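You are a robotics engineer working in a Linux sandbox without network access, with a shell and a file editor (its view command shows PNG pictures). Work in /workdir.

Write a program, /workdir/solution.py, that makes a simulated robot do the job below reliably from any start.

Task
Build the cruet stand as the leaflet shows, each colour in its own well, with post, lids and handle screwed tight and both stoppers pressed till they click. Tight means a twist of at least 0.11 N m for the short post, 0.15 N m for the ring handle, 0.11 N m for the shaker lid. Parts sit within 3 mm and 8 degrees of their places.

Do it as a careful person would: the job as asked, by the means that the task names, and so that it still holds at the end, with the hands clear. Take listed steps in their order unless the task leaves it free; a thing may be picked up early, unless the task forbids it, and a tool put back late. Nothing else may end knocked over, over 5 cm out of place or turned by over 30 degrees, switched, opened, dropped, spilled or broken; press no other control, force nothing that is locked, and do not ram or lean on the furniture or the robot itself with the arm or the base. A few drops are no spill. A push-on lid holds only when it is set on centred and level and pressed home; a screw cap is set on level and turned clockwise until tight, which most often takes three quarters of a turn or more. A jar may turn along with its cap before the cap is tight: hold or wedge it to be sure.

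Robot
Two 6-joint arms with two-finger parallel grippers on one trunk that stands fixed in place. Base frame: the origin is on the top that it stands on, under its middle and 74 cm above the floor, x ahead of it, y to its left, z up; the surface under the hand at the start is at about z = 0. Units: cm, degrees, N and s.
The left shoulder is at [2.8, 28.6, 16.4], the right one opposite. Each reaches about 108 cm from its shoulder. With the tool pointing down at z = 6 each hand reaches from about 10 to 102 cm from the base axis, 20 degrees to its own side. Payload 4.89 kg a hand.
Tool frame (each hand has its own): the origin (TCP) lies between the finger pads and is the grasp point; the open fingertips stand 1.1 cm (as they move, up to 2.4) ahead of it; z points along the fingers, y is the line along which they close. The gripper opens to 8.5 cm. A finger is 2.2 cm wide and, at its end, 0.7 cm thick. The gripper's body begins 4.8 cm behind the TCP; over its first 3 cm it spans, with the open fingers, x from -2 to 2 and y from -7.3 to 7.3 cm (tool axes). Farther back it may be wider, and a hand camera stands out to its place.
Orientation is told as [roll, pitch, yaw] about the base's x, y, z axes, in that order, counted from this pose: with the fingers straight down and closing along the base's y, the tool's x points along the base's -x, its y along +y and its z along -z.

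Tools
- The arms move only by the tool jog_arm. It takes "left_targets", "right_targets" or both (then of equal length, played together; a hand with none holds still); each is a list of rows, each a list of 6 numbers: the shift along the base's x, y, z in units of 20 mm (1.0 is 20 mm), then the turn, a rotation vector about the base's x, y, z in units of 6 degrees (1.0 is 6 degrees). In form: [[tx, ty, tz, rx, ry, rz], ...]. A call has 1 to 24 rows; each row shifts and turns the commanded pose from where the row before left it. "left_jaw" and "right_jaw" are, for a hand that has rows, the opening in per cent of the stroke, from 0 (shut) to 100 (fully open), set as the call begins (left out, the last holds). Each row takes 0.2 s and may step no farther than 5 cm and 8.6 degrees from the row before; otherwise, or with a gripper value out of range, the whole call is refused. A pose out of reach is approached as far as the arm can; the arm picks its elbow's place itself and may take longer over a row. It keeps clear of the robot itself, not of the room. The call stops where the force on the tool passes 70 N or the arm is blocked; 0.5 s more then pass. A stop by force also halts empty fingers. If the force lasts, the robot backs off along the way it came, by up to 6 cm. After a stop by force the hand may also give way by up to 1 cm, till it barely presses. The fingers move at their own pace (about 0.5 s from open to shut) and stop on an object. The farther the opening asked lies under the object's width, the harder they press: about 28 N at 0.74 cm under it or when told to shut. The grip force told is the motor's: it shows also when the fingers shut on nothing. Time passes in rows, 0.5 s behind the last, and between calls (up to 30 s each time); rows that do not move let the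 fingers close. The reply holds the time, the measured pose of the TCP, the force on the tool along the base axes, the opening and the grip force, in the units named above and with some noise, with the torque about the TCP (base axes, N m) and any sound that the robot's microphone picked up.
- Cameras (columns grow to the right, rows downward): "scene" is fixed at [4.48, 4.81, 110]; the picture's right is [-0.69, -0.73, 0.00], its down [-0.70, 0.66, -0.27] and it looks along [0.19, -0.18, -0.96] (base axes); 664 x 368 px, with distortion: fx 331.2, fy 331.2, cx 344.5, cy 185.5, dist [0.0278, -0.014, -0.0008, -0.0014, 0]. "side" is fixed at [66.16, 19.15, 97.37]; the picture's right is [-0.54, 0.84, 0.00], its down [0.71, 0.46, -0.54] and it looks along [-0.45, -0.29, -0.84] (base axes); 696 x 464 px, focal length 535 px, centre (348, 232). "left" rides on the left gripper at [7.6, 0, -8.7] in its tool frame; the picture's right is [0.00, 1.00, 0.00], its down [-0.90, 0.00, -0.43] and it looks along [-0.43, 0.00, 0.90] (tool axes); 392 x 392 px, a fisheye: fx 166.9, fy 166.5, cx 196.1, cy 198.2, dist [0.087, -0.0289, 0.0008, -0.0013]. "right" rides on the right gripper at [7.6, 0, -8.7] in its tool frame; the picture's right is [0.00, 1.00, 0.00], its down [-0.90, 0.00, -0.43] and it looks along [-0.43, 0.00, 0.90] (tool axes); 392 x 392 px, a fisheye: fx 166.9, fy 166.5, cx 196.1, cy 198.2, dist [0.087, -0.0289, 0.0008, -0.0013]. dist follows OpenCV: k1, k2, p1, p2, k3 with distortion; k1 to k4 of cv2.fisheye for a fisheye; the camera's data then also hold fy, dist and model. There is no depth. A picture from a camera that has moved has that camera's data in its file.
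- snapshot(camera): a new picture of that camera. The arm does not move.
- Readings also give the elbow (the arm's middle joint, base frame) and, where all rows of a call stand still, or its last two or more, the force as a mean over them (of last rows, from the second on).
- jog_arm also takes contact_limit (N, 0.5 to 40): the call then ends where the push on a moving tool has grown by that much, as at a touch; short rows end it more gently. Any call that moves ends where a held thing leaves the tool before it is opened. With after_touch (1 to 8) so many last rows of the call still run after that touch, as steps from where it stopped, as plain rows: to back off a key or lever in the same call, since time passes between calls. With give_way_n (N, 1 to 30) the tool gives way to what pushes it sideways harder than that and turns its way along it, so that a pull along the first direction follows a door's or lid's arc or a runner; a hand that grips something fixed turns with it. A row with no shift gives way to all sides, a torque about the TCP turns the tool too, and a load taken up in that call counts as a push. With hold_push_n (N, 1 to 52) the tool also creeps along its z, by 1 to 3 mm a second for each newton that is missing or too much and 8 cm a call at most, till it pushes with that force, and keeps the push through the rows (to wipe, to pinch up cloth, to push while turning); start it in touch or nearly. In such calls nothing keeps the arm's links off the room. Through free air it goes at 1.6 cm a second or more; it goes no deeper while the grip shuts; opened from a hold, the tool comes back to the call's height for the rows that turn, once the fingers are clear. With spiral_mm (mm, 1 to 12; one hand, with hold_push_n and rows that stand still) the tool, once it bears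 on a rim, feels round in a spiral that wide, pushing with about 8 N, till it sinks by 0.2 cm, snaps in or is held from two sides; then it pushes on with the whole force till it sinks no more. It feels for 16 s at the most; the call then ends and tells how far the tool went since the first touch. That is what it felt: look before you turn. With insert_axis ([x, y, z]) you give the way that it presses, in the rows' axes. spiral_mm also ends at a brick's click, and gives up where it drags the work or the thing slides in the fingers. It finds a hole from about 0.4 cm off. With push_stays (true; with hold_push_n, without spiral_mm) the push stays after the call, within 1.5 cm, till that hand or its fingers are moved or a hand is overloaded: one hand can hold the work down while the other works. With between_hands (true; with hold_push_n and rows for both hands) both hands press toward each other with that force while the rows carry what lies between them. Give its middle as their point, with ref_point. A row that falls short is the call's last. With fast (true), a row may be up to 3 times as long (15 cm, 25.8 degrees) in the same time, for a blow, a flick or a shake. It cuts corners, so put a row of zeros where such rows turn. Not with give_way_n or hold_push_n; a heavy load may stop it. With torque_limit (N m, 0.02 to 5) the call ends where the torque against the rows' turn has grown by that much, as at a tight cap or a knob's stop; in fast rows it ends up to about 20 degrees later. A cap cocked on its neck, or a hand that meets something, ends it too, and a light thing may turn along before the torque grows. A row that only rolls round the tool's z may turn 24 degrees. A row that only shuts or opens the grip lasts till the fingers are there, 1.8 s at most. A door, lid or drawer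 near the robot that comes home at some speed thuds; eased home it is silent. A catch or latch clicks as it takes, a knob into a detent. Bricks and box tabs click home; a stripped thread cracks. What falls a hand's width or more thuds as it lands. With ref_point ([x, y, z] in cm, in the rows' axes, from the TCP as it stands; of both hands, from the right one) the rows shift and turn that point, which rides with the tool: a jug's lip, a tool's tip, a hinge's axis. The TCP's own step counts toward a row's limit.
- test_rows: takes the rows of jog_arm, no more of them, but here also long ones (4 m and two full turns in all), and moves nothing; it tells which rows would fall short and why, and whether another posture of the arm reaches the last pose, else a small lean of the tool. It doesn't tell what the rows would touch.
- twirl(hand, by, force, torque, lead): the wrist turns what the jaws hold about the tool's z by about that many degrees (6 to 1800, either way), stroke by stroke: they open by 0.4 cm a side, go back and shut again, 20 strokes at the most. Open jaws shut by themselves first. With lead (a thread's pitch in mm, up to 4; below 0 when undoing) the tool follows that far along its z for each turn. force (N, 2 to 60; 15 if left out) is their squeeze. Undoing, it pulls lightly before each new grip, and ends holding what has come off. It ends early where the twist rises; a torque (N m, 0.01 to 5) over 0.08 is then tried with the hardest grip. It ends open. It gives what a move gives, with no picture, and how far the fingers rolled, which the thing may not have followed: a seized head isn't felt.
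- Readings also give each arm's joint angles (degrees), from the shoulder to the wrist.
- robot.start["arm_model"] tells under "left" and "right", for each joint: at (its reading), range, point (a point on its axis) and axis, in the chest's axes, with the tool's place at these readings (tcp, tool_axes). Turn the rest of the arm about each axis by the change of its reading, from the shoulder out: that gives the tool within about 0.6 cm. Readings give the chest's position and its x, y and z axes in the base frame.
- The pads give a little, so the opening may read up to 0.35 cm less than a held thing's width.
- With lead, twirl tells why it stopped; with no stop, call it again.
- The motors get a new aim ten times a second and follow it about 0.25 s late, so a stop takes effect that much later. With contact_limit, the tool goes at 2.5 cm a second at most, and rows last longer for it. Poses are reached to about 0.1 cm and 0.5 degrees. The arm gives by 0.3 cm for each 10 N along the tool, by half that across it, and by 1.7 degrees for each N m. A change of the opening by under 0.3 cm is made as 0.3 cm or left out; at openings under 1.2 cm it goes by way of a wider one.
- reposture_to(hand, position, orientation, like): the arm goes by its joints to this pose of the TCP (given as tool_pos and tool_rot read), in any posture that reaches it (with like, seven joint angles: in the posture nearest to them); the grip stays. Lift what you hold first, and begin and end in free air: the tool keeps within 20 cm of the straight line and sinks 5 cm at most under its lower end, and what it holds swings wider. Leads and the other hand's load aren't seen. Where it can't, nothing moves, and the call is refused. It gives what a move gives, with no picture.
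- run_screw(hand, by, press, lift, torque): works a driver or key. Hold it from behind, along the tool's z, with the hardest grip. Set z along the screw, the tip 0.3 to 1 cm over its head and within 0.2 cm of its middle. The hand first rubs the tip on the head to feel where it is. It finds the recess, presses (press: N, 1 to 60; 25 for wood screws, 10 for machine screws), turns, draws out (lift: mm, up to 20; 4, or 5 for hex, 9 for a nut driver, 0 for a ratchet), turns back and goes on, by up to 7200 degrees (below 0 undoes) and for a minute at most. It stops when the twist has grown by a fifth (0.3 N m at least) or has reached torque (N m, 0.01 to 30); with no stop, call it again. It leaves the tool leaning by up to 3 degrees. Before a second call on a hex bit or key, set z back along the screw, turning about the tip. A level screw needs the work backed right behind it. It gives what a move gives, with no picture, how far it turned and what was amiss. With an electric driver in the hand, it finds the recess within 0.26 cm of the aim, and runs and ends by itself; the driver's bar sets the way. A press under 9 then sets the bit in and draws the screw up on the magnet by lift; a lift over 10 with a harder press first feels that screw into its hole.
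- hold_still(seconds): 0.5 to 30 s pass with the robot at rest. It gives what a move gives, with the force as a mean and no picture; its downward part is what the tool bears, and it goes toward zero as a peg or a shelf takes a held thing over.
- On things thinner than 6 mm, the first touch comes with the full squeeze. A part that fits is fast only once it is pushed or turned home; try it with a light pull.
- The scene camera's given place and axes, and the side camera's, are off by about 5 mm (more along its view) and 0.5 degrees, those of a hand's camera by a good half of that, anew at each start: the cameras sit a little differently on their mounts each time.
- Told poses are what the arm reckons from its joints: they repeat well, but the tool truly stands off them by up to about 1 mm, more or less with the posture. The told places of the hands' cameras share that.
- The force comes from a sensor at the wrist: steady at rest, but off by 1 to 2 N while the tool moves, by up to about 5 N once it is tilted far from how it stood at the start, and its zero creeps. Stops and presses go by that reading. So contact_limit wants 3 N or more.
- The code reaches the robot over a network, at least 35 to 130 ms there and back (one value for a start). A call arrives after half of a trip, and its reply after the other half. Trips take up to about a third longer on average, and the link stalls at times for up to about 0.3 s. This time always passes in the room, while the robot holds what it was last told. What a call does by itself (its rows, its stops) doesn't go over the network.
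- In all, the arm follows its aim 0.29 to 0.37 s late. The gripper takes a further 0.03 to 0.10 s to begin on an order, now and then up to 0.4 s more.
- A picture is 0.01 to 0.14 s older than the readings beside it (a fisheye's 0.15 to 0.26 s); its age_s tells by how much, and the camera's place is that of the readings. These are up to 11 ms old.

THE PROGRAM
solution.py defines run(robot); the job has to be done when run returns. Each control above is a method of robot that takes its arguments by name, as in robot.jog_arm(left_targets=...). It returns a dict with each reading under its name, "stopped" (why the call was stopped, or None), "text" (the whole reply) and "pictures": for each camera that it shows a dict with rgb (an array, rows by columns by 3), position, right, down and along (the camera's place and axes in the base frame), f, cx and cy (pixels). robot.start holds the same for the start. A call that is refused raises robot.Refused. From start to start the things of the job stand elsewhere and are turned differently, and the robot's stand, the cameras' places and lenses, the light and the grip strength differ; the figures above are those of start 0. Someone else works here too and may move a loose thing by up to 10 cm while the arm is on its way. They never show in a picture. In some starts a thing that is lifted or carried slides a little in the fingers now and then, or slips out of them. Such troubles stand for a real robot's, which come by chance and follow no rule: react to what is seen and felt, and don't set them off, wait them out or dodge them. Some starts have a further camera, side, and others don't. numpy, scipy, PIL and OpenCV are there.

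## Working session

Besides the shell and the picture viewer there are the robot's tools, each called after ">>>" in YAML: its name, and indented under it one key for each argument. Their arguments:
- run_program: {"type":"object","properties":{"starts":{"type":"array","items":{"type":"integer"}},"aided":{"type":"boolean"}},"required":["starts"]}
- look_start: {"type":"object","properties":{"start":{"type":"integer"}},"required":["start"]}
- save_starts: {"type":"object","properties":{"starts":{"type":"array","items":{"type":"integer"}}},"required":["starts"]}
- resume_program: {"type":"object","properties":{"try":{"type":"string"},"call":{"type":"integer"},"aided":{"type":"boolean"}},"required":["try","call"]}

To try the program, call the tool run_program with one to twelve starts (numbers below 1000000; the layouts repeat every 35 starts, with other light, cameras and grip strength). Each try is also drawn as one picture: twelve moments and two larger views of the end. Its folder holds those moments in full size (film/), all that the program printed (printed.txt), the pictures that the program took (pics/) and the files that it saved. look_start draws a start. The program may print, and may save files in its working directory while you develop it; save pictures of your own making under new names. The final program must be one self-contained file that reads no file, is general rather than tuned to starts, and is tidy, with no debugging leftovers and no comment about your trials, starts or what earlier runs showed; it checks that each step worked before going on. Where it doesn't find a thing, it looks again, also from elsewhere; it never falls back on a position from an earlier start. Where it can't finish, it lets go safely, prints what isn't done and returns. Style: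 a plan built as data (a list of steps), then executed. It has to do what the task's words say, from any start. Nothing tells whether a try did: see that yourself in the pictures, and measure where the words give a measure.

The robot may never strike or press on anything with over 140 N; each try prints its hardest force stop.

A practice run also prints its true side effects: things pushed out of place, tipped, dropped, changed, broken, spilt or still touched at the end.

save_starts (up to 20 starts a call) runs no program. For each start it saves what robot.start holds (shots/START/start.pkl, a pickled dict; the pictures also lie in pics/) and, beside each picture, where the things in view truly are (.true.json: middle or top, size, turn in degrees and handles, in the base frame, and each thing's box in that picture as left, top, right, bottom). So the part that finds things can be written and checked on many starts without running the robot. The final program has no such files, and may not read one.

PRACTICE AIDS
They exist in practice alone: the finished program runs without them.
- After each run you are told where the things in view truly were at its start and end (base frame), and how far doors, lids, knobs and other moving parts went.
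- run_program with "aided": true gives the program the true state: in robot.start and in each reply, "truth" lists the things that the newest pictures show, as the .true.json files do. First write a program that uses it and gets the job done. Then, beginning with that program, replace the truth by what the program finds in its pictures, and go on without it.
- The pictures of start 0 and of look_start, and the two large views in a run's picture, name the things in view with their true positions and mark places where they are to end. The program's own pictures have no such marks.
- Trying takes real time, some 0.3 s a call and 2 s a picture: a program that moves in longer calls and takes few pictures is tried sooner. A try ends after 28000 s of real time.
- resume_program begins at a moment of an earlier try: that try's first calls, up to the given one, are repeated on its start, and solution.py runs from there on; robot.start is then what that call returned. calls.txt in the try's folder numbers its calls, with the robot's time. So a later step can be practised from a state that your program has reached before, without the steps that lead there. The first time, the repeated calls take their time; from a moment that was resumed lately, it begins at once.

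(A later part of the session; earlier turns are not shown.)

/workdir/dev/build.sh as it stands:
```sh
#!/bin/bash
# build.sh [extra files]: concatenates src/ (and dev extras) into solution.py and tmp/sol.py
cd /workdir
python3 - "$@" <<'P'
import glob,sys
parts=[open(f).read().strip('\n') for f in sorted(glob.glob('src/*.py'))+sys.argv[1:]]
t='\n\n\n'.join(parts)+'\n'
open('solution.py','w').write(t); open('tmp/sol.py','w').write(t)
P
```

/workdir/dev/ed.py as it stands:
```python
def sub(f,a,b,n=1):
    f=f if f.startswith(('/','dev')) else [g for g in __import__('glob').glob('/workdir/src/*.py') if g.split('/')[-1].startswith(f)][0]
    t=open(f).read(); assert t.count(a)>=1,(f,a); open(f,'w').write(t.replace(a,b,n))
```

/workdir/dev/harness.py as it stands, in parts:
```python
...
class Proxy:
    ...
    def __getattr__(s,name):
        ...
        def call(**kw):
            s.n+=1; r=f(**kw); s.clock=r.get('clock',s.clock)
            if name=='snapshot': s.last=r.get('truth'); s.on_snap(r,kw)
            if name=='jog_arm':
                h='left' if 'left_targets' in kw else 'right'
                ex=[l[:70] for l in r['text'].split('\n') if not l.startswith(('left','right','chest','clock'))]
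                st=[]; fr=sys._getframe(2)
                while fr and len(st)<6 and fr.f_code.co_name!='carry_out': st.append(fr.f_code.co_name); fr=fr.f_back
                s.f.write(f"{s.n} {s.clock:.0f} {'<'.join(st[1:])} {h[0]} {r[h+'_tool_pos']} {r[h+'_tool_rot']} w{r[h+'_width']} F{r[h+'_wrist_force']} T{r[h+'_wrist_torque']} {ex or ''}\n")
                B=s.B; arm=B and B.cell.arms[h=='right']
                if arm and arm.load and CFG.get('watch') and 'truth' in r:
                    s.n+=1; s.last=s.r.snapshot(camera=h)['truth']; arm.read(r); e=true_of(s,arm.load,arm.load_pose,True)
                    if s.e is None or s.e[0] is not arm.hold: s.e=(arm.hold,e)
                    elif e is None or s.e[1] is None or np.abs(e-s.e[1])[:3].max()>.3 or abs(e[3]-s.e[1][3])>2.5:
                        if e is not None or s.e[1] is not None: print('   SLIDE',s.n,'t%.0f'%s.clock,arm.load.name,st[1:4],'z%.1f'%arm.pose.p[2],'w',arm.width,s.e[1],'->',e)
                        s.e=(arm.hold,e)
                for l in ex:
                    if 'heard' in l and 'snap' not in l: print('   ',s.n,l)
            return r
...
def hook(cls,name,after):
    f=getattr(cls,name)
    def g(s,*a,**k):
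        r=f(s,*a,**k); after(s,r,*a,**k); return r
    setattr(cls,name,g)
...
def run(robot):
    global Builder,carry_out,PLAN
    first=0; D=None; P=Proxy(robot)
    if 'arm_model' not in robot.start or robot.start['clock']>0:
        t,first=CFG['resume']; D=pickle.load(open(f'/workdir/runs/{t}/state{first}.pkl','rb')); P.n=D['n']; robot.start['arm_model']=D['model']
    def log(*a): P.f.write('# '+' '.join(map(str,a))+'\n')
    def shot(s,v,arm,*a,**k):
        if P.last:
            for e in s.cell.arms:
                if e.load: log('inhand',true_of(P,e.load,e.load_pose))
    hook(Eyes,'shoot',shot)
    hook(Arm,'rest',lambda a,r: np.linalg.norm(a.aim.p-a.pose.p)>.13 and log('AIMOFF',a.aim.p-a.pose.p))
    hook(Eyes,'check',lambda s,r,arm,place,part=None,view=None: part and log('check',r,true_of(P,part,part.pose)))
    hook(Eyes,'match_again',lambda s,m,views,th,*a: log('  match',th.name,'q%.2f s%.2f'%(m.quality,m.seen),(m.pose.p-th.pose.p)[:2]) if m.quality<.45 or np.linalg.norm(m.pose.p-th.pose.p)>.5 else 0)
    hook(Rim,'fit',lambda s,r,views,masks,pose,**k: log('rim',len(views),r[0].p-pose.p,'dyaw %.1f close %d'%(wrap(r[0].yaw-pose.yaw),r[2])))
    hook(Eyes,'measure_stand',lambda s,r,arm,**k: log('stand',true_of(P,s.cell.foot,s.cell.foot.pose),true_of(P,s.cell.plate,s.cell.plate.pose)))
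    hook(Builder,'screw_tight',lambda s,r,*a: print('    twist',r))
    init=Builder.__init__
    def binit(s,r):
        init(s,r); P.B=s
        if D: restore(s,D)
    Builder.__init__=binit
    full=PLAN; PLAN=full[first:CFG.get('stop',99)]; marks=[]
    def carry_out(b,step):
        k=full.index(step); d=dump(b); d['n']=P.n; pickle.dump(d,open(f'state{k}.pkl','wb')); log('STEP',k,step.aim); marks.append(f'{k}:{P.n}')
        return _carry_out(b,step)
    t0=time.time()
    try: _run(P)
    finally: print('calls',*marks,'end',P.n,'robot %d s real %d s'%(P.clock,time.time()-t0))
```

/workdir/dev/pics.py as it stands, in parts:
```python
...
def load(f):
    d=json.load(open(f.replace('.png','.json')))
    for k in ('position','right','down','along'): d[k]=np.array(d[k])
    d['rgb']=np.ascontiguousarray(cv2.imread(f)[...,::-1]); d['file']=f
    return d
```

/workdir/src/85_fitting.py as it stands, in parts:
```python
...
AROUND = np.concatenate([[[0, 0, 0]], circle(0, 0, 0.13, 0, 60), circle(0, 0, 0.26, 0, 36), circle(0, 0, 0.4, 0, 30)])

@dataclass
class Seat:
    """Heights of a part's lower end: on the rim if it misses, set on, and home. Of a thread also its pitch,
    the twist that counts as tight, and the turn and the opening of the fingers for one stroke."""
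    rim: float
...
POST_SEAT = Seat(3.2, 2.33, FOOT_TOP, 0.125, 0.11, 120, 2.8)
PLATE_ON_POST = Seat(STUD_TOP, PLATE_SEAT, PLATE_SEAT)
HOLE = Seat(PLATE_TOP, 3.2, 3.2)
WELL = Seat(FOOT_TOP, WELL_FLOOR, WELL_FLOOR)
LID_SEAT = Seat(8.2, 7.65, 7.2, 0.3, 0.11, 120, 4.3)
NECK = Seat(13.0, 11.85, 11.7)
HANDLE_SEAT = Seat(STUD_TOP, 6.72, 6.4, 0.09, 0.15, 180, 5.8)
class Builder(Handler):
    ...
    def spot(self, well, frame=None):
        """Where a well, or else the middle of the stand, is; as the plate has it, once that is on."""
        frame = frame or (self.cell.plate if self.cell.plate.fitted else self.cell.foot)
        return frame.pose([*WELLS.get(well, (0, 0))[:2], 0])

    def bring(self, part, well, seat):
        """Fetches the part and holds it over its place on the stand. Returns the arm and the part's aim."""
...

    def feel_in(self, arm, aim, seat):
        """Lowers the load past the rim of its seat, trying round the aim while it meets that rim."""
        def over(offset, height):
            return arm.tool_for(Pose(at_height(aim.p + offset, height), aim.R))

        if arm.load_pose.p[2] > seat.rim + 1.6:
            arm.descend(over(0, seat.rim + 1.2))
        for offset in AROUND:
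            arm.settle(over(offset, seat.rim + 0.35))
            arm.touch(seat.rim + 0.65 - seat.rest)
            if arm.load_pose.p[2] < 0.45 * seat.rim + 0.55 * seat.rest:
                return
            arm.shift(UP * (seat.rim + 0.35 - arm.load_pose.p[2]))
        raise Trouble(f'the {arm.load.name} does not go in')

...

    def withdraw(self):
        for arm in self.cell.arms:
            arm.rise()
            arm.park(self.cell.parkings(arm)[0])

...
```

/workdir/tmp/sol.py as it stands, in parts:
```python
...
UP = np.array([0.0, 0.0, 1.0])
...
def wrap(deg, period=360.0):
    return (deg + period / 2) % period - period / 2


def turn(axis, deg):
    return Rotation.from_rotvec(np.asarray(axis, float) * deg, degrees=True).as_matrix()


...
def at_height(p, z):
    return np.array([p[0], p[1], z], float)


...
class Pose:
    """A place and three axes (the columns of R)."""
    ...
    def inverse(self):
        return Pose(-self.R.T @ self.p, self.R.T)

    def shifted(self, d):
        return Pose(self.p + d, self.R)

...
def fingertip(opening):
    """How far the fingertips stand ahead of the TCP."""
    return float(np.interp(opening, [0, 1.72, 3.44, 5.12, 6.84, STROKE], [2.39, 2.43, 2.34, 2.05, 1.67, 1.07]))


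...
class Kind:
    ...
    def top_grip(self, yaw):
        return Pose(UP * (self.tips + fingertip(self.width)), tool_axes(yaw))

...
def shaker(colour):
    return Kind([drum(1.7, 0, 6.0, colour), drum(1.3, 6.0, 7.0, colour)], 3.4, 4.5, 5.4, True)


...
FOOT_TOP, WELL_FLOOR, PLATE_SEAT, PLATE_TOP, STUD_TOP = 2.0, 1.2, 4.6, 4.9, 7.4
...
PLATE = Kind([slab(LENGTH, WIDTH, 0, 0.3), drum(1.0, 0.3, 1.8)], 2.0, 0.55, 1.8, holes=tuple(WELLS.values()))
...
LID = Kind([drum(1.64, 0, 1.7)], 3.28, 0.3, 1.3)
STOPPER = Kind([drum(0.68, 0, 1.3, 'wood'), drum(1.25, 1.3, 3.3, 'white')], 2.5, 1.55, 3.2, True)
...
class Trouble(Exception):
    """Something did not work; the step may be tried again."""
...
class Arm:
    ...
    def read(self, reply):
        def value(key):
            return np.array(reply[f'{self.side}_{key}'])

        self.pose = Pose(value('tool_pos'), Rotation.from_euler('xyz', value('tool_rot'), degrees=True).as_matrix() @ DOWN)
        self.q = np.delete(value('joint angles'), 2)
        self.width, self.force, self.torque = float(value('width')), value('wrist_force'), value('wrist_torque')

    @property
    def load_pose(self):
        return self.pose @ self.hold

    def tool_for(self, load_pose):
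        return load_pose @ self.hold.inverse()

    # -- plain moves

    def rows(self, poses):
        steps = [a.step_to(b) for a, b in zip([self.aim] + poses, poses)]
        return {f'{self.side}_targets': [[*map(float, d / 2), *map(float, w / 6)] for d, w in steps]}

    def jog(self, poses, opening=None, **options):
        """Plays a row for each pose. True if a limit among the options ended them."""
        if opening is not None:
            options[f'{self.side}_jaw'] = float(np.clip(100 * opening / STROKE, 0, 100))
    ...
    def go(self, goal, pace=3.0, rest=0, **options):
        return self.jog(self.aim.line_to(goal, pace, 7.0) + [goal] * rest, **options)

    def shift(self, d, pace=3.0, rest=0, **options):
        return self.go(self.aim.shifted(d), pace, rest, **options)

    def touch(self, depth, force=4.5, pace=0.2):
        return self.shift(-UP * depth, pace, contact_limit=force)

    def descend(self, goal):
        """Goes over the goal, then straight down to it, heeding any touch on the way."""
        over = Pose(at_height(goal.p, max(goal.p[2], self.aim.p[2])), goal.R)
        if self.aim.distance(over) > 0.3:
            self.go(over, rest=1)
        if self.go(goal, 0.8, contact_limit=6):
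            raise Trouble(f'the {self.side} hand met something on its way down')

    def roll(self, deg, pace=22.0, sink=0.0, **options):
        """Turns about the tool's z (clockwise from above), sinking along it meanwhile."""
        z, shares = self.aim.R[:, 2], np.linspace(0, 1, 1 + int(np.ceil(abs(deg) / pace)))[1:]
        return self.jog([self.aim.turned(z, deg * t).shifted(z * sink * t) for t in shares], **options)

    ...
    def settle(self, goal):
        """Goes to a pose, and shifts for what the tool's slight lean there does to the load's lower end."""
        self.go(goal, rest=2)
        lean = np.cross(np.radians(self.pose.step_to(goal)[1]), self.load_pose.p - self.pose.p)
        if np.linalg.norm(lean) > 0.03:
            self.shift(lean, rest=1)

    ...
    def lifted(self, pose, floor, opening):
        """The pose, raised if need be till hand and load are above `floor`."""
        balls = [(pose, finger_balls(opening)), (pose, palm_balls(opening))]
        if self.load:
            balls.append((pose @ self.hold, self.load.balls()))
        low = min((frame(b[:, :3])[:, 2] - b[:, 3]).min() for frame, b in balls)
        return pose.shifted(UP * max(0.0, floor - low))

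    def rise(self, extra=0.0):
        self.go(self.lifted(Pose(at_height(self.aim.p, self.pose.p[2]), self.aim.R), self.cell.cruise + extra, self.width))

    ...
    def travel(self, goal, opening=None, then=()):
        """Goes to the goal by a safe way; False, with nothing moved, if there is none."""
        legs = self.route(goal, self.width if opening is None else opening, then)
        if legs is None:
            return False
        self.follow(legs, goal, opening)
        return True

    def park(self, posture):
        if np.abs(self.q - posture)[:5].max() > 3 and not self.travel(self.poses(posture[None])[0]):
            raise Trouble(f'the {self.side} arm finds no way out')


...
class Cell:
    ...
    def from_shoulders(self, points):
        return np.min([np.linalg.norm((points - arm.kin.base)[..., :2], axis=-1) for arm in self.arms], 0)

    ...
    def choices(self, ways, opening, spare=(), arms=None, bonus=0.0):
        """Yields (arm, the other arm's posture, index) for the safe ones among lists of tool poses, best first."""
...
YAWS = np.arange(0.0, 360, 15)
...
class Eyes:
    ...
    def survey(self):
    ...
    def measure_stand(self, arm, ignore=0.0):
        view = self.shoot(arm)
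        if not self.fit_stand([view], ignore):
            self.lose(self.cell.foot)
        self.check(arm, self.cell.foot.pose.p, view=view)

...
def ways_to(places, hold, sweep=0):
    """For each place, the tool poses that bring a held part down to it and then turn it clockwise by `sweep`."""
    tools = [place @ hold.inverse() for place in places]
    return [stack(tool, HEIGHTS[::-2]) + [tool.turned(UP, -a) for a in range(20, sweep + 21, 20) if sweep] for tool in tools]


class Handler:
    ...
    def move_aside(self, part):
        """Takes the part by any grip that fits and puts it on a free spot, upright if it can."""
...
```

```bash
cd /workdir && grep -E "touch<feel_in|STEP" runs/032_start0/trace.txt | cut -c1-150 | sed 's/go<shift<touch<feel_in<//' | head -50; grep -n "spiral" -B6 -A6 runs/007_start0/solution.py | head -60; cat runs/007_start0/printed.txt | cut -c1-200 | head -20
```

```text
# STEP 0 find the parts
# STEP 1 make room for the shoulders
# STEP 2 screw the post onto the foot
193 258 screw_on r [32.0, -7.78, 5.37] [-0.1, 0.0, 107.1] w1.76 F[-0.6, 0.0, 0.0] T[-0.03, -0.07, 0.0] ['stopped in row 8 (righ
# STEP 3 lay the guard plate on the post
318 421 lay_plate r [31.94, -7.74, 10.35] [0.3, 0.4, 123.1] w2.0 F[-0.1, 0.6, -1.0] T[-0.15, -0.05, 0.02] ['stopped in row 5 (r
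332 429 lay_plate r [32.06, -7.76, 10.36] [-0.1, -0.1, 123.1] w2.0 F[-0.8, -0.2, -0.2] T[-0.1, -0.07, 0.02] ['stopped in row 4 
346 438 lay_plate r [31.99, -7.55, 10.46] [-0.1, -0.1, 123.1] w2.0 F[-0.4, 0.4, -0.4] T[-0.07, -0.07, 0.02] ['stopped in row 4 
360 446 lay_plate r [31.81, -7.6, 10.45] [0.4, 0.0, 123.1] w2.0 F[0.1, 0.3, -0.2] T[-0.08, 0.01, 0.03] ['stopped in row 4 (righ
366 450 lay_plate r [31.76, -7.65, 10.46] [-0.1, -0.1, 123.1] w2.0 F[-0.7, 0.3, 0.2] T[-0.09, -0.09, 0.0] ['stopped in row 4 (r
380 458 lay_plate r [31.8, -7.89, 10.46] [-0.1, -0.1, 123.1] w2.0 F[-0.3, 0.5, 0.3] T[-0.12, -0.04, 0.04] ['stopped in row 4 (r
386 465 lay_plate r [32.01, -7.8, 7.65] [0.3, 0.0, 123.1] w2.0 F[-0.4, 0.5, 0.3] T[-0.1, -0.09, 0.02] ['stopped in row 18 (righ
# STEP 4 stand the cup in its well
456 546 stand_in_well r [36.01, -7.58, 9.63] [-0.2, 0.3, 32.2] w2.81 F[-0.3, 0.5, -0.9] T[-0.08, -0.06, 0.04] 
460 550 stand_in_well r [36.02, -7.57, 7.98] [-0.1, -0.2, 32.2] w2.81 F[-0.1, 0.0, 0.1] T[0.0, -0.06, 0.03] ['stopped in row 8 
# STEP 5 stand the pepper shaker in its well
492 586 stand_in_well r [28.38, -11.01, 9.73] [-0.1, 0.2, 32.2] w3.35 F[-0.3, 0.0, -0.6] T[-0.02, -0.04, 0.06] 
496 588 stand_in_well r [28.44, -11.02, 8.7] [-0.3, 0.1, 32.2] w3.35 F[0.9, -0.6, 0.1] T[-0.13, -0.14, 0.04] ['stopped in row 6
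508 597 stand_in_well r [28.51, -11.07, 8.15] [-0.1, 0.2, 32.2] w3.35 F[-0.8, 0.3, 0.3] T[-0.06, -0.12, 0.04] ['stopped in row 
# STEP 6 stand the salt shaker in its well
546 636 stand_in_well r [28.19, -4.69, 11.07] [-0.3, 0.3, 17.0] w3.35 F[0.1, 0.1, -1.5] T[-0.02, -0.03, 0.01] ['stopped in row 
552 641 stand_in_well r [28.37, -4.64, 9.72] [0.4, 0.1, 17.0] w3.35 F[-0.6, 0.3, -0.5] T[-0.05, -0.09, 0.03] 
556 644 stand_in_well r [28.17, -4.68, 8.66] [-0.1, -0.2, 17.0] w3.35 F[0.5, -0.3, 0.4] T[-0.04, -0.08, 0.02] ['stopped in row 
562 648 stand_in_well r [28.29, -4.63, 8.09] [0.0, -0.1, 17.0] w3.35 F[-0.1, 0.0, 0.8] T[-0.01, -0.04, 0.02] ['stopped in row 8
# STEP 7 screw a lid onto the pepper shaker
63-    h.touch(5); h.show('post'); h.jaw(4); h.by(-h.cR[:,2]*4); h.by([0,0,8]); h.show('post')
64-    t=[t for t in h.truth if 'post' in t['name']][0]['centre']
65-    h.move([t[0],t[1],8],tool(90)); h.still(); h.snap()
66-    h.move([t[0],t[1],2.9],jaw=3); h.jaw(0,'shut'); h.jaw(3); h.roll(90); h.jaw(0,'shut'); h.by([0,0,6]); h.still(); h.snap(); h.show('post')
67-    h.move([32.1,-7.8,9],tool(0)); h.move([32.1,-7.8,6.8],still=3,tag='hover'); h.snap()
68-    h.touch(3); h.show('post','foot')
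69:    h.jog([Z]*3,hold_push_n=8,spiral_mm=4,tag='spiral'); h.show('post','foot'); h.snap()
a 65.5 [42.02, -13.94, 18.02] [0.0, -45.1, 20.0] F [-3.1, 0.3, -1.8] T [0.04, -0.45, -0.06] w 1.8 27.3 q7 1.0 
b 67.1 [38.96, -16.0, 17.98] [-0.1, -45.4, 60.1] F [-2.8, 0.2, -3.0] T [0.23, -0.42, -0.16] w 1.8 27.9 q7 -57.2 
c 68.5 [36.01, -17.98, 18.03] [-0.3, -44.9, 90.1] F [-2.3, 1.2, -2.0] T [0.03, -0.28, -0.15] w 1.8 27.6 q7 -107.7 
d 70.3 [31.95, -20.98, 5.92] [0.0, -45.2, 140.2] F [-0.8, 2.2, -0.6] T [-0.22, -0.13, 0.15] w 1.8 27.4 q7 -153.9 
   truth short post [30.7, -20.0, 5.6] yaw -37.0 tilt 0 [2.9, 8.3]
touch 74.1 [32.01, -20.99, 3.08] [0.0, -45.2, 140.1] F [-0.1, 2.1, 0.1] T [-0.19, -0.1, 0.16] w 1.8 27.6 q7 -153.8 stopped in row 16 (right hand): the force on the tool changed by as much as was asked
   truth short post [30.8, -20.0, 2.7] yaw -37.0 tilt 0 [0.0, 5.4]
   truth short post [30.8, -19.9, 2.7] yaw -37.0 tilt 0 [0.0, 5.4]
shut 83.1 [30.76, -19.94, 2.88] [0.0, -0.1, 89.9] F [-0.8, 0.3, 0.2] T [-0.04, -0.15, 0.02] w 1.8 28.1 q7 -72.2 
shut 87.2 [30.75, -19.94, 2.85] [-0.2, -0.1, -0.3] F [-0.6, 0.6, -0.2] T [-0.12, -0.09, 0.02] w 1.8 27.6 q7 18.3 
   truth short post [30.8, -19.9, 8.7] yaw -37.0 tilt 0 [6.0, 11.4]
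hover 92.1 [32.03, -7.9, 6.81] [-0.2, -0.1, -0.3] F [-0.7, 0.1, -1.1] T [-0.01, -0.12, 0.03] w 1.8 28.2 q7 34.9 
touch 95.3 [32.05, -7.87, 5.16] [-0.2, -0.1, -0.3] F [-0.4, -0.1, -0.1] T [0.01, -0.07, 0.06] w 1.8 27.7 q7 34.9 stopped in row 13 (right hand): the force on the tool changed by as much as was asked
   truth cruet stand foot [32.1, -7.8, 1.6] yaw -88.0 tilt 0 [0.0, 3.2]
   truth short post [32.1, -7.8, 5.0] yaw -37.0 tilt 0 [2.3, 7.7]
spiral 112.6 [31.98, -7.58, 4.91] [0.1, 0.0, -0.8] F [-0.8, -0.3, 6.8] T [-0.02, -0.11, 0.02] w 1.76 28.1 q7 35.5 the right tool went since the first touch: [-0.09, 0.27, -0.27]
   truth cruet stand foot [31.9, -7.6, 1.6] yaw -91.0 tilt 0 [0.0, 3.2]
   truth short post [31.9, -7.6, 5.0] yaw -44.0 tilt 0 [2.3, 7.7]
```

```bash
cd /workdir
python3 - <<'P'
import sys; sys.path.insert(0,'dev')
from ed import sub
t=open('src/85_fitting.py').read()
a=t.index('    def feel_in('); b=t.index('    def withdraw(')
new='''    def probe(self, arm, aim, seat, offset, clear=0.35):
        """Lowers the load beside the aim till it touches. Returns the height of its lower end."""
        arm.settle(arm.tool_for(Pose(at_height(aim.p + offset, seat.rim + clear), aim.R)))
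        arm.touch(seat.rim + clear + 0.3 - seat.rest)
        return arm.load_pose.p[2]

    def gauge(self, arm, aim, seat):
        """Misses the seat on purpose: the height of the touch tells how far the load has slid in the fingers."""
        across = aim.R @ arm.hold.R[1] * MISS
        offset = min(across, -across, key=lambda d: np.linalg.norm(aim.p + d - self.spot(None)))
        arm.descend(arm.tool_for(Pose(at_height(aim.p + offset, seat.rim + 1.5), aim.R)))
        height = self.probe(arm, aim, seat, offset, 1.1)
        if height > seat.rim + 0.12:
            arm.slid(height - seat.rim)
        return height

    def feel_in(self, arm, aim, seat, height=None):
        """Lowers the load past the rim of its seat, trying round the aim while it meets that rim."""
        height, offsets = height or self.gauge(arm, aim, seat), list(AROUND)
        while not seat.rest - 0.35 < height < 0.45 * seat.rim + 0.55 * seat.rest:
            if not offsets:
                raise Trouble(f'the {arm.load.name} does not go in')
            arm.shift(UP * max(seat.rim + 0.35 - arm.load_pose.p[2], 0))
            height = self.probe(arm, aim, seat, offsets.pop(0))
            if height > seat.rim + 0.2:
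                arm.slid(height - seat.rim)
                offsets = list(AROUND)

    def join(self, arm, height):
        """The load is a piece of the stand from now on, though the fingers are still shut on it."""
        part, pose = arm.load, arm.load_pose
        part.pose, part.fitted = Pose(at_height(pose.p, height), turn(UP, pose.yaw)), True
        arm.load = arm.hold = None
        self.cell.cruise = max(self.cell.cruise, min(height + part.kind.height, 15.2) + 1.5)

    def set_on(self, part, well, seat):
        """Ends with the part on its seat and a hand shut on it, which is returned."""
        if part.fitted:
            return self.regrip(part, seat)
        arm, aim = self.bring(part, well, seat)
        self.feel_in(arm, aim, seat)
        self.join(arm, seat.home)
        return arm

    def regrip(self, part, seat):
        def grip(i):
            return part.pose.shifted(UP * (seat.rest - seat.home)) @ part.kind.top_grip(YAWS[i])

        opening = part.kind.width + 1.2
        ways = ways_to([grip(i) for i in range(len(YAWS))], Pose([0, 0, 0]), seat.stroke)
        for arm, beside, i in itertools.islice(self.cell.choices(ways, opening, [part]), 12):
            arm.other.park(beside)
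            if arm.travel(arm.lifted(grip(i), self.cell.cruise, opening), opening, then=[grip(i)]):
                self.eyes.measure_stand(arm)
                arm.descend(grip(i))
                arm.grip(0)
                return arm
        raise Trouble(f'no hand gets at the {part.name}')

    # -- threads

    def twist(self, arm):
        """The torque about the tool's axis that opposes a clockwise turn."""
        return -arm.torque @ arm.pose.R[:, 2]

    def screw(self, arm, seat, strokes):
        """Grips and grips again for so many clockwise strokes; yields the turn that is left of the present one."""
        start, turns = arm.aim, (seat.rest - seat.home) / seat.pitch
        for k in range(strokes):
            if k:
                arm.grip(seat.opening)
                arm.roll(-seat.stroke)
                arm.go(start.shifted(-UP * seat.pitch * min(k * seat.stroke / 360, turns)))
                arm.grip(0)
            arm.shift(-UP * 0.15, rest=1)
            while (left := seat.stroke - wrap(start.yaw - arm.aim.yaw - 90) - 90) > 1.5:
                yield left
            arm.shift(UP * 0.15)

    def screw_tight(self, arm, part, seat, creep):
        """Screws the part down till the twist rises, then creeps on till it is well over the twist asked."""
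        idle, readings, seated = self.twist(arm), [], False
        needed = 360 * (seat.rest - seat.home) / seat.pitch
        for left in self.screw(arm, seat, int(1.3 * needed / seat.stroke) + 4):
            if not seated:
                seated = arm.roll(left, 8, seat.pitch * left / 360, torque_limit=0.8 * seat.twist)
                continue
            arm.roll(creep, creep / 2)
            readings.append(self.twist(arm) - idle)
            best = max(np.median(readings[k:k + 3]) for k in range(len(readings) - 2)) if len(readings) > 2 else 0
            if best > 1.7 * seat.twist or (best > 1.25 * seat.twist and len(readings) > 24):
                arm.grip(part.kind.width + 1.3)
                return best
            if len(readings) > 40:
                readings, seated = [], False
        raise Trouble(f'the {part.name} does not get tight')

    def press_on(self, arm, top, opening, force):
        """Sets the fingertips on top of what was just let go, and presses. Returns the height of that top."""
        arm.go(Pose(at_height(arm.aim.p, top + fingertip(0) + 0.8), arm.aim.R), 1.5)
        arm.grip(opening)
        idle = arm.force[2]
        if not arm.touch(1.8):
            raise Trouble('the fingertips met nothing')
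        met, self.cell.heard = arm.pose.p[2] - fingertip(opening), ''
        for _ in range(12):
            if arm.force[2] - idle > force - 2 or 'heard: snap' in self.cell.heard:
                break
            arm.shift(-UP * min(0.03 * (force - arm.force[2] + idle), 0.3), pace=0.15)
        return met

    # -- the steps

    def look_round(self):
        self.eyes.survey()

    def free_shoulders(self):
        """Moves a cruet away that stands where a shoulder would sweep over it."""
        for cruet in (self.things['vinegar'], self.things['oil']):
            if cruet.pose is not None and cruet.upright and self.cell.from_shoulders(cruet.pose.p) < 24.5:
                self.move_aside(cruet)

    def screw_post(self, post):
        arm = self.set_on(post, None, POST_SEAT)
        self.screw_tight(arm, post, POST_SEAT, 5)
        arm.rise()

    def lay_plate(self, plate):
        arm, aim = self.bring(plate, None, PLATE_ON_POST)
        self.feel_in(arm, Pose(aim.p, self.cell.foot.pose.R), PLATE_ON_POST)
        self.join(arm, PLATE_SEAT)
        plate.pose = self.cell.foot.pose.shifted(UP * PLATE_SEAT)
        arm.grip(PLATE.width + 1.0)
        arm.rise()

    def stand_in_well(self, vessel):
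        arm, aim = self.bring(vessel, vessel.name, WELL)
        self.feel_in(arm, aim, HOLE)
        self.feel_in(arm, Pose(self.spot(vessel.name, self.cell.foot), aim.R), WELL, HOLE.rest)
        self.join(arm, WELL_FLOOR)
        arm.grip(vessel.kind.width + 1.0)
        arm.rise()

    def screw_lid(self, lid, shaker):
        """Runs the lid down in the fingers, then tightens it under the fingertips, whose push keeps the shaker from turning."""
        seat = LID_SEAT
        arm = self.set_on(lid, shaker.name, seat)
        start = arm.aim
        for left in self.screw(arm, seat, 5):
            if arm.roll(left, 12, seat.pitch * left / 360, torque_limit=0.15):
                break
        arm.grip(seat.opening)
        for _ in range(6):
            arm.go(start.shifted(UP * 2.6))
            idle, readings = self.twist(arm), []
            top = self.press_on(arm, seat.rest + LID.height, 1.4, 45)
            while len(readings) < seat.stroke / 6 and not (len(readings) > 5 and np.median(readings[-6:]) > 1.3 * seat.twist):
                arm.roll(6, 3)
                readings.append(self.twist(arm) - idle)
            print(top, np.round(readings, 2))
            arm.shift(UP * 3, pace=0.6)
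            if np.median(readings[-6:]) > 1.3 * seat.twist:
                return arm.rise()
        raise Trouble(f'the {lid.name} does not get tight')

    def press_stopper(self, stopper, cruet):
        arm = self.set_on(stopper, cruet.name, NECK)
        arm.grip(STOPPER.width + 1.0)
        self.press_on(arm, NECK.rest + STOPPER.height, 0, 42)
        arm.shift(UP * 4, pace=0.8)
        if 'heard: snap' not in self.cell.heard:
            raise Trouble(f'the {stopper.name} did not click')

    def screw_handle(self, handle):
        arm = self.set_on(handle, None, HANDLE_SEAT)
        self.screw_tight(arm, handle, HANDLE_SEAT, 2)
        arm.rise(8)

'''
open('src/85_fitting.py','w').write(t[:a]+new+t[b:])
sub('85','''

@dataclass
class Seat''','''
MISS = 0.6


@dataclass
class Seat''')
sub('50','''    # -- plain moves
''','''    def slid(self, depth):
        """Takes note that the load hangs this much lower than was thought."""
        self.hold = self.pose.inverse() @ self.load_pose.shifted(-UP * depth)

    # -- plain moves
''')
sub('dev/harness.py','''                    if s.e is None or s.e[0] is not arm.hold: s.e=(arm.hold,e)
                    elif e is None''','''                    if s.e is None or s.e[0] is not arm.load: s.e=(arm.load,np.zeros(4))
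                    if e is not None: e[:3]=(e[:3]@arm.pose.R).round(1)
                    if e is None''')
sub('dev/harness.py','s.e=(arm.hold,e)','s.e=(arm.load,e)')
sub('dev/harness.py','''                for l in ex:''','''                elif arm and not arm.load and not arm.other.load: s.e=None
                for l in ex:''')
sub('dev/harness.py','''    init=Builder''','''    hook(Arm,'slid',lambda a,r,d: print('    slid',P.n,a.load.name,'%.2f'%d))
    init=Builder''')
P
dev/build.sh dev/harness.py; echo '{"watch":1,"resume":["035_start0",8]}' > tmp/cfg.json; python3 -c "import sys; sys.path.insert(0,'tmp'); import sol"
```

```text
(no output)
```

>>> resume_program:
  try: "035_start0"
  call: 702
  aided: true

```text
start 0: the program crashed; ended at 1665 s after 898 calls; force stops 1, the hardest at 76 N; side effects: none; picture: runs/036_start0/film.png
truly, at the start (base frame, cm): cruet stand foot middle [32.1, -7.8, 1.6], turned -88.0 degrees; guard plate middle [33.3, -38.1, 0.9], turned 91.0 degrees; oil cruet middle [26.3, -52.3, 5.9], turned -41.0 degrees; vinegar cruet middle [18.0, 11.3, 5.9], turned -11.0 degrees; salt shaker middle [43.6, -21.8, 3.5], turned 21.0 degrees; pepper shaker middle [49.0, 5.9, 3.5], turned -46.0 degrees; toothpick cup middle [11.5, -24.4, 3.1], turned -57.0 degrees; short post middle [19.1, -9.9, 0.9], turned -156.0 degrees; ring handle middle [34.3, 7.9, 0.6], turned 60.0 degrees; shaker lid middle [42.2, -6.1, 0.9], turned 79.0 degrees; shaker lid middle [42.7, 1.4, 0.9], turned -152.0 degrees; cruet stopper middle [47.8, -6.2, 1.3], turned -176.0 degrees; cruet stopper middle [18.7, 2.6, 1.3], turned 33.0 degrees; leaflet middle [64.4, -3.1, 13.3], turned -87.0 degrees; parts block middle [43.0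, 18.5, 1.2], turned -90.0 degrees
truly, at the end (base frame, cm): cruet stand foot middle [32.0, -7.4, 1.6], turned -89.0 degrees; guard plate middle [32.0, -7.3, 5.5], turned -89.0 degrees; oil cruet middle [34.2, -1.9, 7.1], turned 5.0 degrees; vinegar cruet middle [34.4, -12.7, 7.1], turned -24.0 degrees; salt shaker middle [28.3, -4.3, 4.7], turned -156.0 degrees; pepper shaker middle [28.4, -10.6, 4.7], turned 142.0 degrees; toothpick cup middle [36.1, -7.3, 4.3], turned -87.0 degrees; short post middle [32.0, -7.4, 4.7], turned 89.0 degrees; ring handle middle [34.3, 7.9, 0.6], turned 60.0 degrees; shaker lid middle [28.4, -10.6, 8.1], turned 171.0 degrees; shaker lid middle [28.3, -4.3, 8.1], turned -61.0 degrees; cruet stopper middle [34.4, -12.7, 13.4], turned -24.0 degrees; cruet stopper middle [18.7, 2.6, 1.3], turned 33.0 degrees; parts block middle [43.0, 18.5, 1.2], turned -90.0 degrees
~~~~~~~^^^^^^^^^^^^^^^
  File "solution.py", line 1852, in carry_out
    return _carry_out(b,step)
  File "solution.py", line 1752, in carry_out
    step.action(builder, *parts)
    ~~~~~~~~~~~^^^^^^^^^^^^^^^^^
  File "solution.py", line 1683, in press_stopper
    arm = self.set_on(stopper, cruet.name, NECK)
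  File "solution.py", line 1556, in set_on
    arm, aim = self.bring(part, well, seat)
               ~~~~~~~~~~^^^^^^^^^^^^^^^^^^
  File "solution.py", line 1496, in bring
    arm = self.fetch(part, places(), seat.stroke)
  File "solution.py", line 1401, in fetch
    self.move_aside(part)
    ~~~~~~~~~~~~~~~^^^^^^
  File "solution.py", line 1358, in move_aside
    if room.max() > 0.1 and self.reach(arm, beside, part, grip, opening):
                            ~~~~~~~~~~^^^^^^^^^^^^^^^^^^^^^^^^^^^^^^^^^^
  File "solution.py", line 1285, in reach
    sure |= self.eyes.check(arm, part.pose.p, part)
            ~~~~~~~~~~~~~~~^^^^^^^^^^^^^^^^^^^^^^^^
  File "solution.py", line 1823, in g
    r=f(s,*a,**k); after(s,r,*a,**k); return r
  File "solution.py", line 1180, in check
    match = self.match_again([view], thing)
  File "solution.py", line 1823, in g
    r=f(s,*a,**k); after(s,r,*a,**k); return r
  File "solution.py", line 1131, in match_again
    return best_match(views, self.masks(views, *group), [Match(figure, figure.middle, reach, 0, swing)])
  File "solution.py", line 604, in best_match
    match.narrow(views, masks)
    ~~~~~~~~~~~~^^^^^^^^^^^^^^
  File "solution.py", line 593, in narrow
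    gain, most, whole = sum(figure.gains(views[i], masks[i], self.centre, self.reach, step, yaws) * worth[i] for i in best)
                        ~~~^^^^^^^^^^^^^^^^^^^^^^^^^^^^^^^^^^^^^^^^^^^^^^^^^^^^^^^^^^^^^^^^^^^^^^^^^^^^^^^^^^^^^^^^^^^^^^^^
  File "solution.py", line 593, in <genexpr>
    gain, most, whole = sum(figure.gains(views[i], masks[i], self.centre, self.reach, step, yaws) * worth[i] for i in best)
                            ~~~~~~~~~~~~^^^^^^^^^^^^^^^^^^^^^^^^^^^^^^^^^^^^^^^^^^^^^^^^^^^^^^^^^
  File "solution.py", line 566, in gains
    found = np.tensordot(windows[:, :, 1:], drawn, ((2, 3, 4), (3, 1, 2)))
    at = a.transpose(newaxes_a).reshape(newshape_a)
numpy._core._exceptions._ArrayMemoryError: Unable to allocate 5.37 GiB for an array with shape (9, 9, 7, 1595, 1595) and data type float32
```

```bash
cd /workdir && grep -v "^  File\|^    [~a-z].*(\|\^\^" runs/036_start0/printed.txt | cut -c1-220 | head -40; grep -n "STEP\|stopped in row [0-9]* (.* hand): the force on the tool p\|blocked" runs/036_start0/trace.txt | cut -c1-200; tail -22 runs/036_start0/trace.txt | cut -c1-200
```

```text
8.877441860465117 [ 0.08  0.06  0.08  0.13  0.03  0.11  0.24  0.16  0.13  0.1   0.14  0.09  0.11 -0.01 -0.02  0.04  0.14  0.14  0.14  0.09]
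8.877441860465117 [0.1  0.23 0.11 0.13 0.12 0.16 0.16]
stand the vinegar cruet in its well: the vinegar does not go in
   SLIDE 1089 t1211 vinegar ['go', 'shift', 'touch'] z10.4 w 4.88 [0. 0. 0. 0.] -> [0.  0.  0.7 0. ]
    slid 1231 vinegar 0.44
   SLIDE 1233 t1311 vinegar ['go', 'shift', 'feel_in'] z10.3 w 4.88 [0.  0.  0.7 0. ] -> [-0.   0.   0.2  0.6]
   SLIDE 1532 t1579 stopper 1 ['go', 'descend', 'put_down'] z5.0 w 2.44 [0. 0. 0. 0.] -> [ 0.1 -0.1  0.4  0.8]
calls 8:702 9:824 10:1239 11:1480 12:1589 end 1600 robot 1664 s real 618 s
Traceback (most recent call last):
numpy._core._exceptions._ArrayMemoryError: Unable to allocate 5.37 GiB for an array with shape (9, 9, 7, 1595, 1595) and data type float32
1:# STEP 8 screw a lid onto the salt shaker
118:# STEP 9 stand the vinegar cruet in its well
359:# STEP 10 stand the oil cruet in its well
494:# STEP 11 press a stopper into the vinegar cruet
592:# STEP 12 press a stopper into the oil cruet
1584 1642 go<shift<touch<press_on<press_stopper r [34.25, -12.41, 17.49] [-0.2, 0.3, 30.0] w0.0 F[-0.1, 0.4, 0.5] T[-0.08, -0.06, 0.02] ['stops so far: 1, the hardest at 76 N', 'stopped in row 7 (righ
1585 1644 go<shift<press_on<press_stopper r [34.29, -12.39, 17.47] [-0.2, 0.2, 30.0] w0.0 F[-1.1, 0.0, 7.5] T[-0.13, -0.03, 0.02] ['stops so far: 1, the hardest at 76 N']
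1586 1645 go<shift<press_on<press_stopper r [34.33, -12.36, 17.46] [-0.2, 0.1, 30.0] w0.0 F[-2.5, 0.0, 14.8] T[-0.17, -0.07, 0.01] ['stops so far: 1, the hardest at 76 N']
1587 1646 go<shift<press_on<press_stopper r [34.34, -12.37, 17.44] [-0.2, 0.0, 30.0] w0.0 F[-2.5, 0.6, 19.5] T[-0.18, -0.05, 0.02] ['stops so far: 1, the hardest at 76 N']
1588 1647 go<shift<press_on<press_stopper r [34.34, -12.32, 17.34] [-0.3, 0.0, 30.0] w0.0 F[-4.3, 0.2, 27.6] T[-0.2, -0.01, 0.0] ['heard: snap', 'stops so far: 1, the hardest at 76 N']
1589 1649 go<shift<press_stopper r [34.24, -12.42, 20.24] [-0.2, 0.2, 30.0] w0.0 F[-0.3, 0.5, -0.5] T[-0.1, -0.08, 0.01] ['stops so far: 1, the hardest at 76 N']
# STEP 12 press a stopper into the oil cruet
1591 1653 follow<travel<look_from<look_over<reach r [20.17, 5.78, 20.36] [0.0, 25.2, 60.1] w0.0 F[1.6, 1.5, 0.4] T[-0.18, 0.19, -0.05] ['stops so far: 1, the hardest at 76 N']
1592 1654 rest<g<shoot<g<look_from r [20.18, 5.77, 20.36] [0.0, 25.2, 60.1] w0.0 F[1.8, 1.7, 0.2] T[-0.22, 0.21, -0.04] ['stops so far: 1, the hardest at 76 N']
# AIMOFF [ 0.01 -0.18  0.04]
1593 snap right g
# check True stopper 2 err[ 0.02  0.06 -0.05] tilt90 dyaw-89
1595 1656 follow<travel<reach<move_aside<fetch r [18.67, 2.79, 18.97] [-0.3, 24.9, 34.0] w3.8 F[0.7, 1.1, 1.1] T[-0.12, 0.01, 0.02] ['stops so far: 1, the hardest at 76 N']
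1596 1657 rest<g<shoot<g<check r [18.67, 2.8, 18.97] [-0.3, 24.9, 34.0] w3.8 F[0.6, 1.0, 1.2] T[-0.1, -0.01, 0.02] ['stops so far: 1, the hardest at 76 N']
# AIMOFF [ 0.   -0.17 -0.01]
1597 snap right g
# check True stopper 2 err[ 0.02  0.14 -0.05] tilt90 dyaw-89
1598 1664 go<descend<reach<move_aside<fetch r [18.67, 2.82, 5.87] [-0.3, 24.9, 34.0] w3.8 F[1.5, 1.6, 0.8] T[-0.2, 0.11, 0.0] ['stops so far: 1, the hardest at 76 N']
1599 1665 rest<g<shoot<g<check r [18.67, 2.82, 5.89] [-0.3, 24.9, 34.0] w3.8 F[1.3, 1.5, 0.9] T[-0.19, 0.07, 0.01] ['stops so far: 1, the hardest at 76 N']
1600 snap right g
#   match handle q0.00 s0.00 [-0.29 -0.22]
#   match handle q0.00 s0.00 [-0.41 -0.18]
```

```bash
cd /workdir && sed -i "s/'stops so far[^']*',* *//; s/\['stopped in row \([0-9]*\) (\(right\|left\) hand): the force on the tool changed by as m[a-z]*'\]/TOUCH/; s/ \[\]$//" runs/036_start0/trace.txt; sed -n 118,215p runs/036_start0/trace.txt | grep -v "go<settle\|go<shift<feel\|go<shift<settle" | cut -c1-170 | sed 's/go<shift<touch<probe<//'; grep -n "passed\|70 N\|backed" runs/036_start0/trace.txt | cut -c1-260
```

```text
# STEP 9 stand the vinegar cruet in its well
826 988 follow<travel<reach<take_from_above<fetch r [18.14, 11.3, 15.24] [0.1, -0.1, 105.0] w6.33 F[0.5, -0.6, -0.6] T[0.07, 0.05, 0.01]
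827 989 rest<g<shoot<g<check r [18.15, 11.29, 15.24] [0.1, -0.1, 105.0] w6.33 F[0.3, -0.7, -0.5] T[0.08, 0.01, 0.03]
828 snap right g
# check True vinegar err[0.   0.03 0.  ] tilt0 dyaw11
829 990 go<descend<reach<take_from_above<fetch r [17.97, 11.29, 15.11] [0.1, -0.1, 105.0] w6.33 F[0.3, 0.1, 0.0] T[-0.01, 0.04, 0.02]
830 991 rest<g<shoot<g<check r [17.98, 11.29, 15.12] [0.1, -0.1, 105.0] w6.33 F[0.5, 0.1, -0.1] T[-0.01, 0.07, 0.02]
831 snap right g
# check True vinegar err[-0.07  0.03  0.  ] tilt0 dyaw11
832 992 go<descend<reach<take_from_above<fetch r [17.97, 11.29, 14.78] [0.1, -0.1, 105.0] w6.33 F[-0.1, 0.1, -0.7] T[-0.02, -0.03, 0.02]
833 996 go<descend<reach<take_from_above<fetch r [17.96, 11.32, 7.53] [0.1, -0.1, 105.0] w6.33 F[-0.5, 0.3, 0.1] T[-0.07, -0.07, 0.04]
834 997 grip<take_from_above<fetch<bring<stand_in_well r [17.95, 11.31, 7.57] [0.1, -0.1, 105.0] w5.0 F[-0.3, -0.3, -0.3] T[0.0, -0.09, 0.03]
835 998 grip<take_from_above<fetch<bring<stand_in_well r [17.95, 11.31, 7.57] [0.1, -0.1, 105.0] w6.0 F[-0.4, 0.0, -0.4] T[-0.01, -0.08, 0.03]
836 1000 roll<take_from_above<fetch<bring<stand_in_well r [17.95, 11.31, 7.55] [-0.1, -0.2, 15.0] w6.0 F[-0.2, -0.1, -0.6] T[-0.01, -0.04, 0.03]
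837 1002 grip<close_on<take_from_above<fetch<bring r [17.95, 11.3, 7.58] [-0.1, -0.2, 15.1] w5.0 F[-0.1, -0.6, -0.3] T[0.04, -0.05, 0.02]
838 1004 go<rise<carry<bring<stand_in_well r [17.96, 11.26, 22.44] [-0.1, -0.1, 15.1] w5.0 F[-0.5, -0.3, -1.7] T[0.06, -0.1, 0.01]
841 1007 follow<travel<carry<bring<stand_in_well r [34.22, -12.86, 22.44] [0.0, -0.1, 31.2] w5.0 F[0.2, 0.4, -1.9] T[-0.06, 0.0, 0.02]
843 1008 rest<g<shoot<g<measure_stand r [34.21, -12.86, 22.44] [0.0, -0.1, 31.2] w5.0 F[0.3, 0.3, -1.8] T[-0.04, 0.03, 0.03]
845 snap right g
# inhand vinegar err[ 0.01 -0.06 -0.01] tilt0 dyaw11
# rim 1 [0.05 0.16 0.  ] dyaw -1.2 close 77
#   match stopper 1 q0.00 s0.00 [-1.87 -0.96]
#   match stopper 1 q0.00 s0.00 [-0.82 -0.09]
# stand foot err[-0.11  0.04  0.  ] tilt0 dyaw-1 plate err[-0.11  0.04 -0.  ] tilt0 dyaw0
846 1009 go<descend<gauge<feel_in<stand_in_well r [33.87, -12.21, 22.46] [0.0, -0.1, 31.2] w5.0 F[0.0, -0.3, -2.3] T[0.04, 0.0, 0.01]
848 1013 go<descend<gauge<feel_in<stand_in_well r [33.9, -12.17, 13.94] [0.0, -0.1, 31.2] w5.0 F[-0.2, 0.2, -1.9] T[-0.05, -0.04, 0.02]
852 1017 gauge r [33.94, -12.15, 12.37] [0.1, -0.1, 31.2] w5.0 F[-0.5, 0.7, -1.0] T[-0.06, -0.08, 0.02] TOUCH
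858 1022 feel_in r [34.17, -12.7, 10.31] [0.0, -0.1, 31.2] w5.0 F[-0.2, 0.6, -1.6] T[-0.09, -0.05, 0.01]
864 1027 feel_in r [34.29, -12.69, 10.26] [0.0, -0.1, 31.2] w5.0 F[-0.1, 0.3, -1.8] T[-0.03, -0.04, 0.03]
870 1032 feel_in r [34.27, -12.63, 10.2] [0.0, -0.1, 31.2] w5.0 F[-0.3, -0.1, -1.5] T[0.01, -0.06, 0.01]
876 1038 feel_in r [34.16, -12.66, 10.19] [0.0, -0.1, 31.2] w5.0 F[-0.6, 0.0, -1.7] T[0.01, -0.11, 0.05]
882 1043 feel_in r [34.1, -12.74, 10.1] [0.0, -0.1, 31.2] w5.0 F[-0.5, 0.4, -1.3] T[-0.05, -0.09, 0.0]
888 1048 feel_in r [34.16, -12.82, 10.07] [0.0, -0.1, 31.2] w5.0 F[-0.7, 0.1, -2.0] T[-0.01, -0.12, 0.03]
894 1053 feel_in r [34.26, -12.9, 10.01] [0.0, -0.1, 31.2] w5.0 F[-0.4, -0.1, -1.5] T[0.04, -0.07, 0.02]
900 1058 feel_in r [34.5, -12.72, 9.98] [0.0, -0.1, 31.2] w5.0 F[-0.1, 0.2, -1.8] T[-0.03, -0.04, 0.03]
906 1064 feel_in r [34.44, -12.56, 9.92] [0.0, -0.1, 31.2] w5.0 F[0.1, 0.0, -1.6] T[0.0, -0.01, 0.02]
912 1069 feel_in r [34.32, -12.52, 9.94] [-0.3, -0.2, 31.1] w5.0 F[2.0, -2.8, -0.4] T[-0.21, -0.09, 0.0]
918 1072 feel_in r [34.16, -12.55, 12.13] [-0.4, -0.1, 31.1] w5.0 F[1.7, -2.3, -1.5] T[-0.22, -0.1, 0.0] TOUCH
924 1076 feel_in r [34.04, -12.61, 12.14] [-0.3, -0.1, 31.2] w5.0 F[1.4, -1.6, -0.8] T[-0.22, -0.17, 0.02] TOUCH
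930 1080 feel_in r [34.01, -12.7, 12.02] [0.0, -0.2, 31.2] w5.0 F[0.4, 0.4, -2.5] T[-0.07, -0.1, 0.02] TOUCH
936 1084 feel_in r [34.01, -12.88, 11.74] [0.0, -0.2, 31.2] w5.0 F[-0.1, 0.3, -1.9] T[0.04, -0.1, 0.01] TOUCH
942 1089 feel_in r [34.14, -12.94, 11.59] [0.1, -0.1, 31.2] w5.0 F[-0.5, 1.0, -2.0] T[-0.07, -0.09, 0.01] TOUCH
948 1093 feel_in r [34.26, -12.87, 11.6] [0.1, -0.1, 31.2] w5.0 F[-0.7, 1.4, -1.7] T[-0.04, -0.09, 0.01] TOUCH
954 1098 feel_in r [34.37, -12.8, 11.56] [0.1, -0.1, 31.2] w5.0 F[-0.5, 1.6, -0.5] T[-0.08, -0.01, 0.01] TOUCH
960 1102 feel_in r [34.58, -12.7, 11.7] [0.1, 0.0, 31.2] w5.0 F[-1.4, 0.5, -1.7] T[0.04, -0.01, 0.02] TOUCH
966 1107 feel_in r [34.52, -12.56, 10.31] [0.0, -0.1, 31.2] w5.0 F[-0.4, -0.1, -1.6] T[-0.02, -0.05, 0.03]
972 1111 feel_in r [34.4, -12.42, 12.15] [-0.2, -0.1, 31.2] w5.0 F[0.5, -1.0, -0.7] T[-0.13, -0.09, -0.03] TOUCH
978 1115 feel_in r [34.22, -12.31, 12.3] [0.1, -0.1, 31.2] w5.0 F[-0.9, 0.7, -0.3] T[-0.1, -0.1, -0.01] TOUCH
984 1119 feel_in r [34.06, -12.31, 12.3] [0.1, -0.1, 31.2] w5.0 F[0.3, -0.1, 0.3] T[-0.01, 0.02, 0.02] TOUCH
990 1122 feel_in r [33.89, -12.48, 12.29] [0.1, -0.1, 31.2] w5.0 F[-1.0, -0.1, -0.1] T[0.03, -0.13, 0.02] TOUCH
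```

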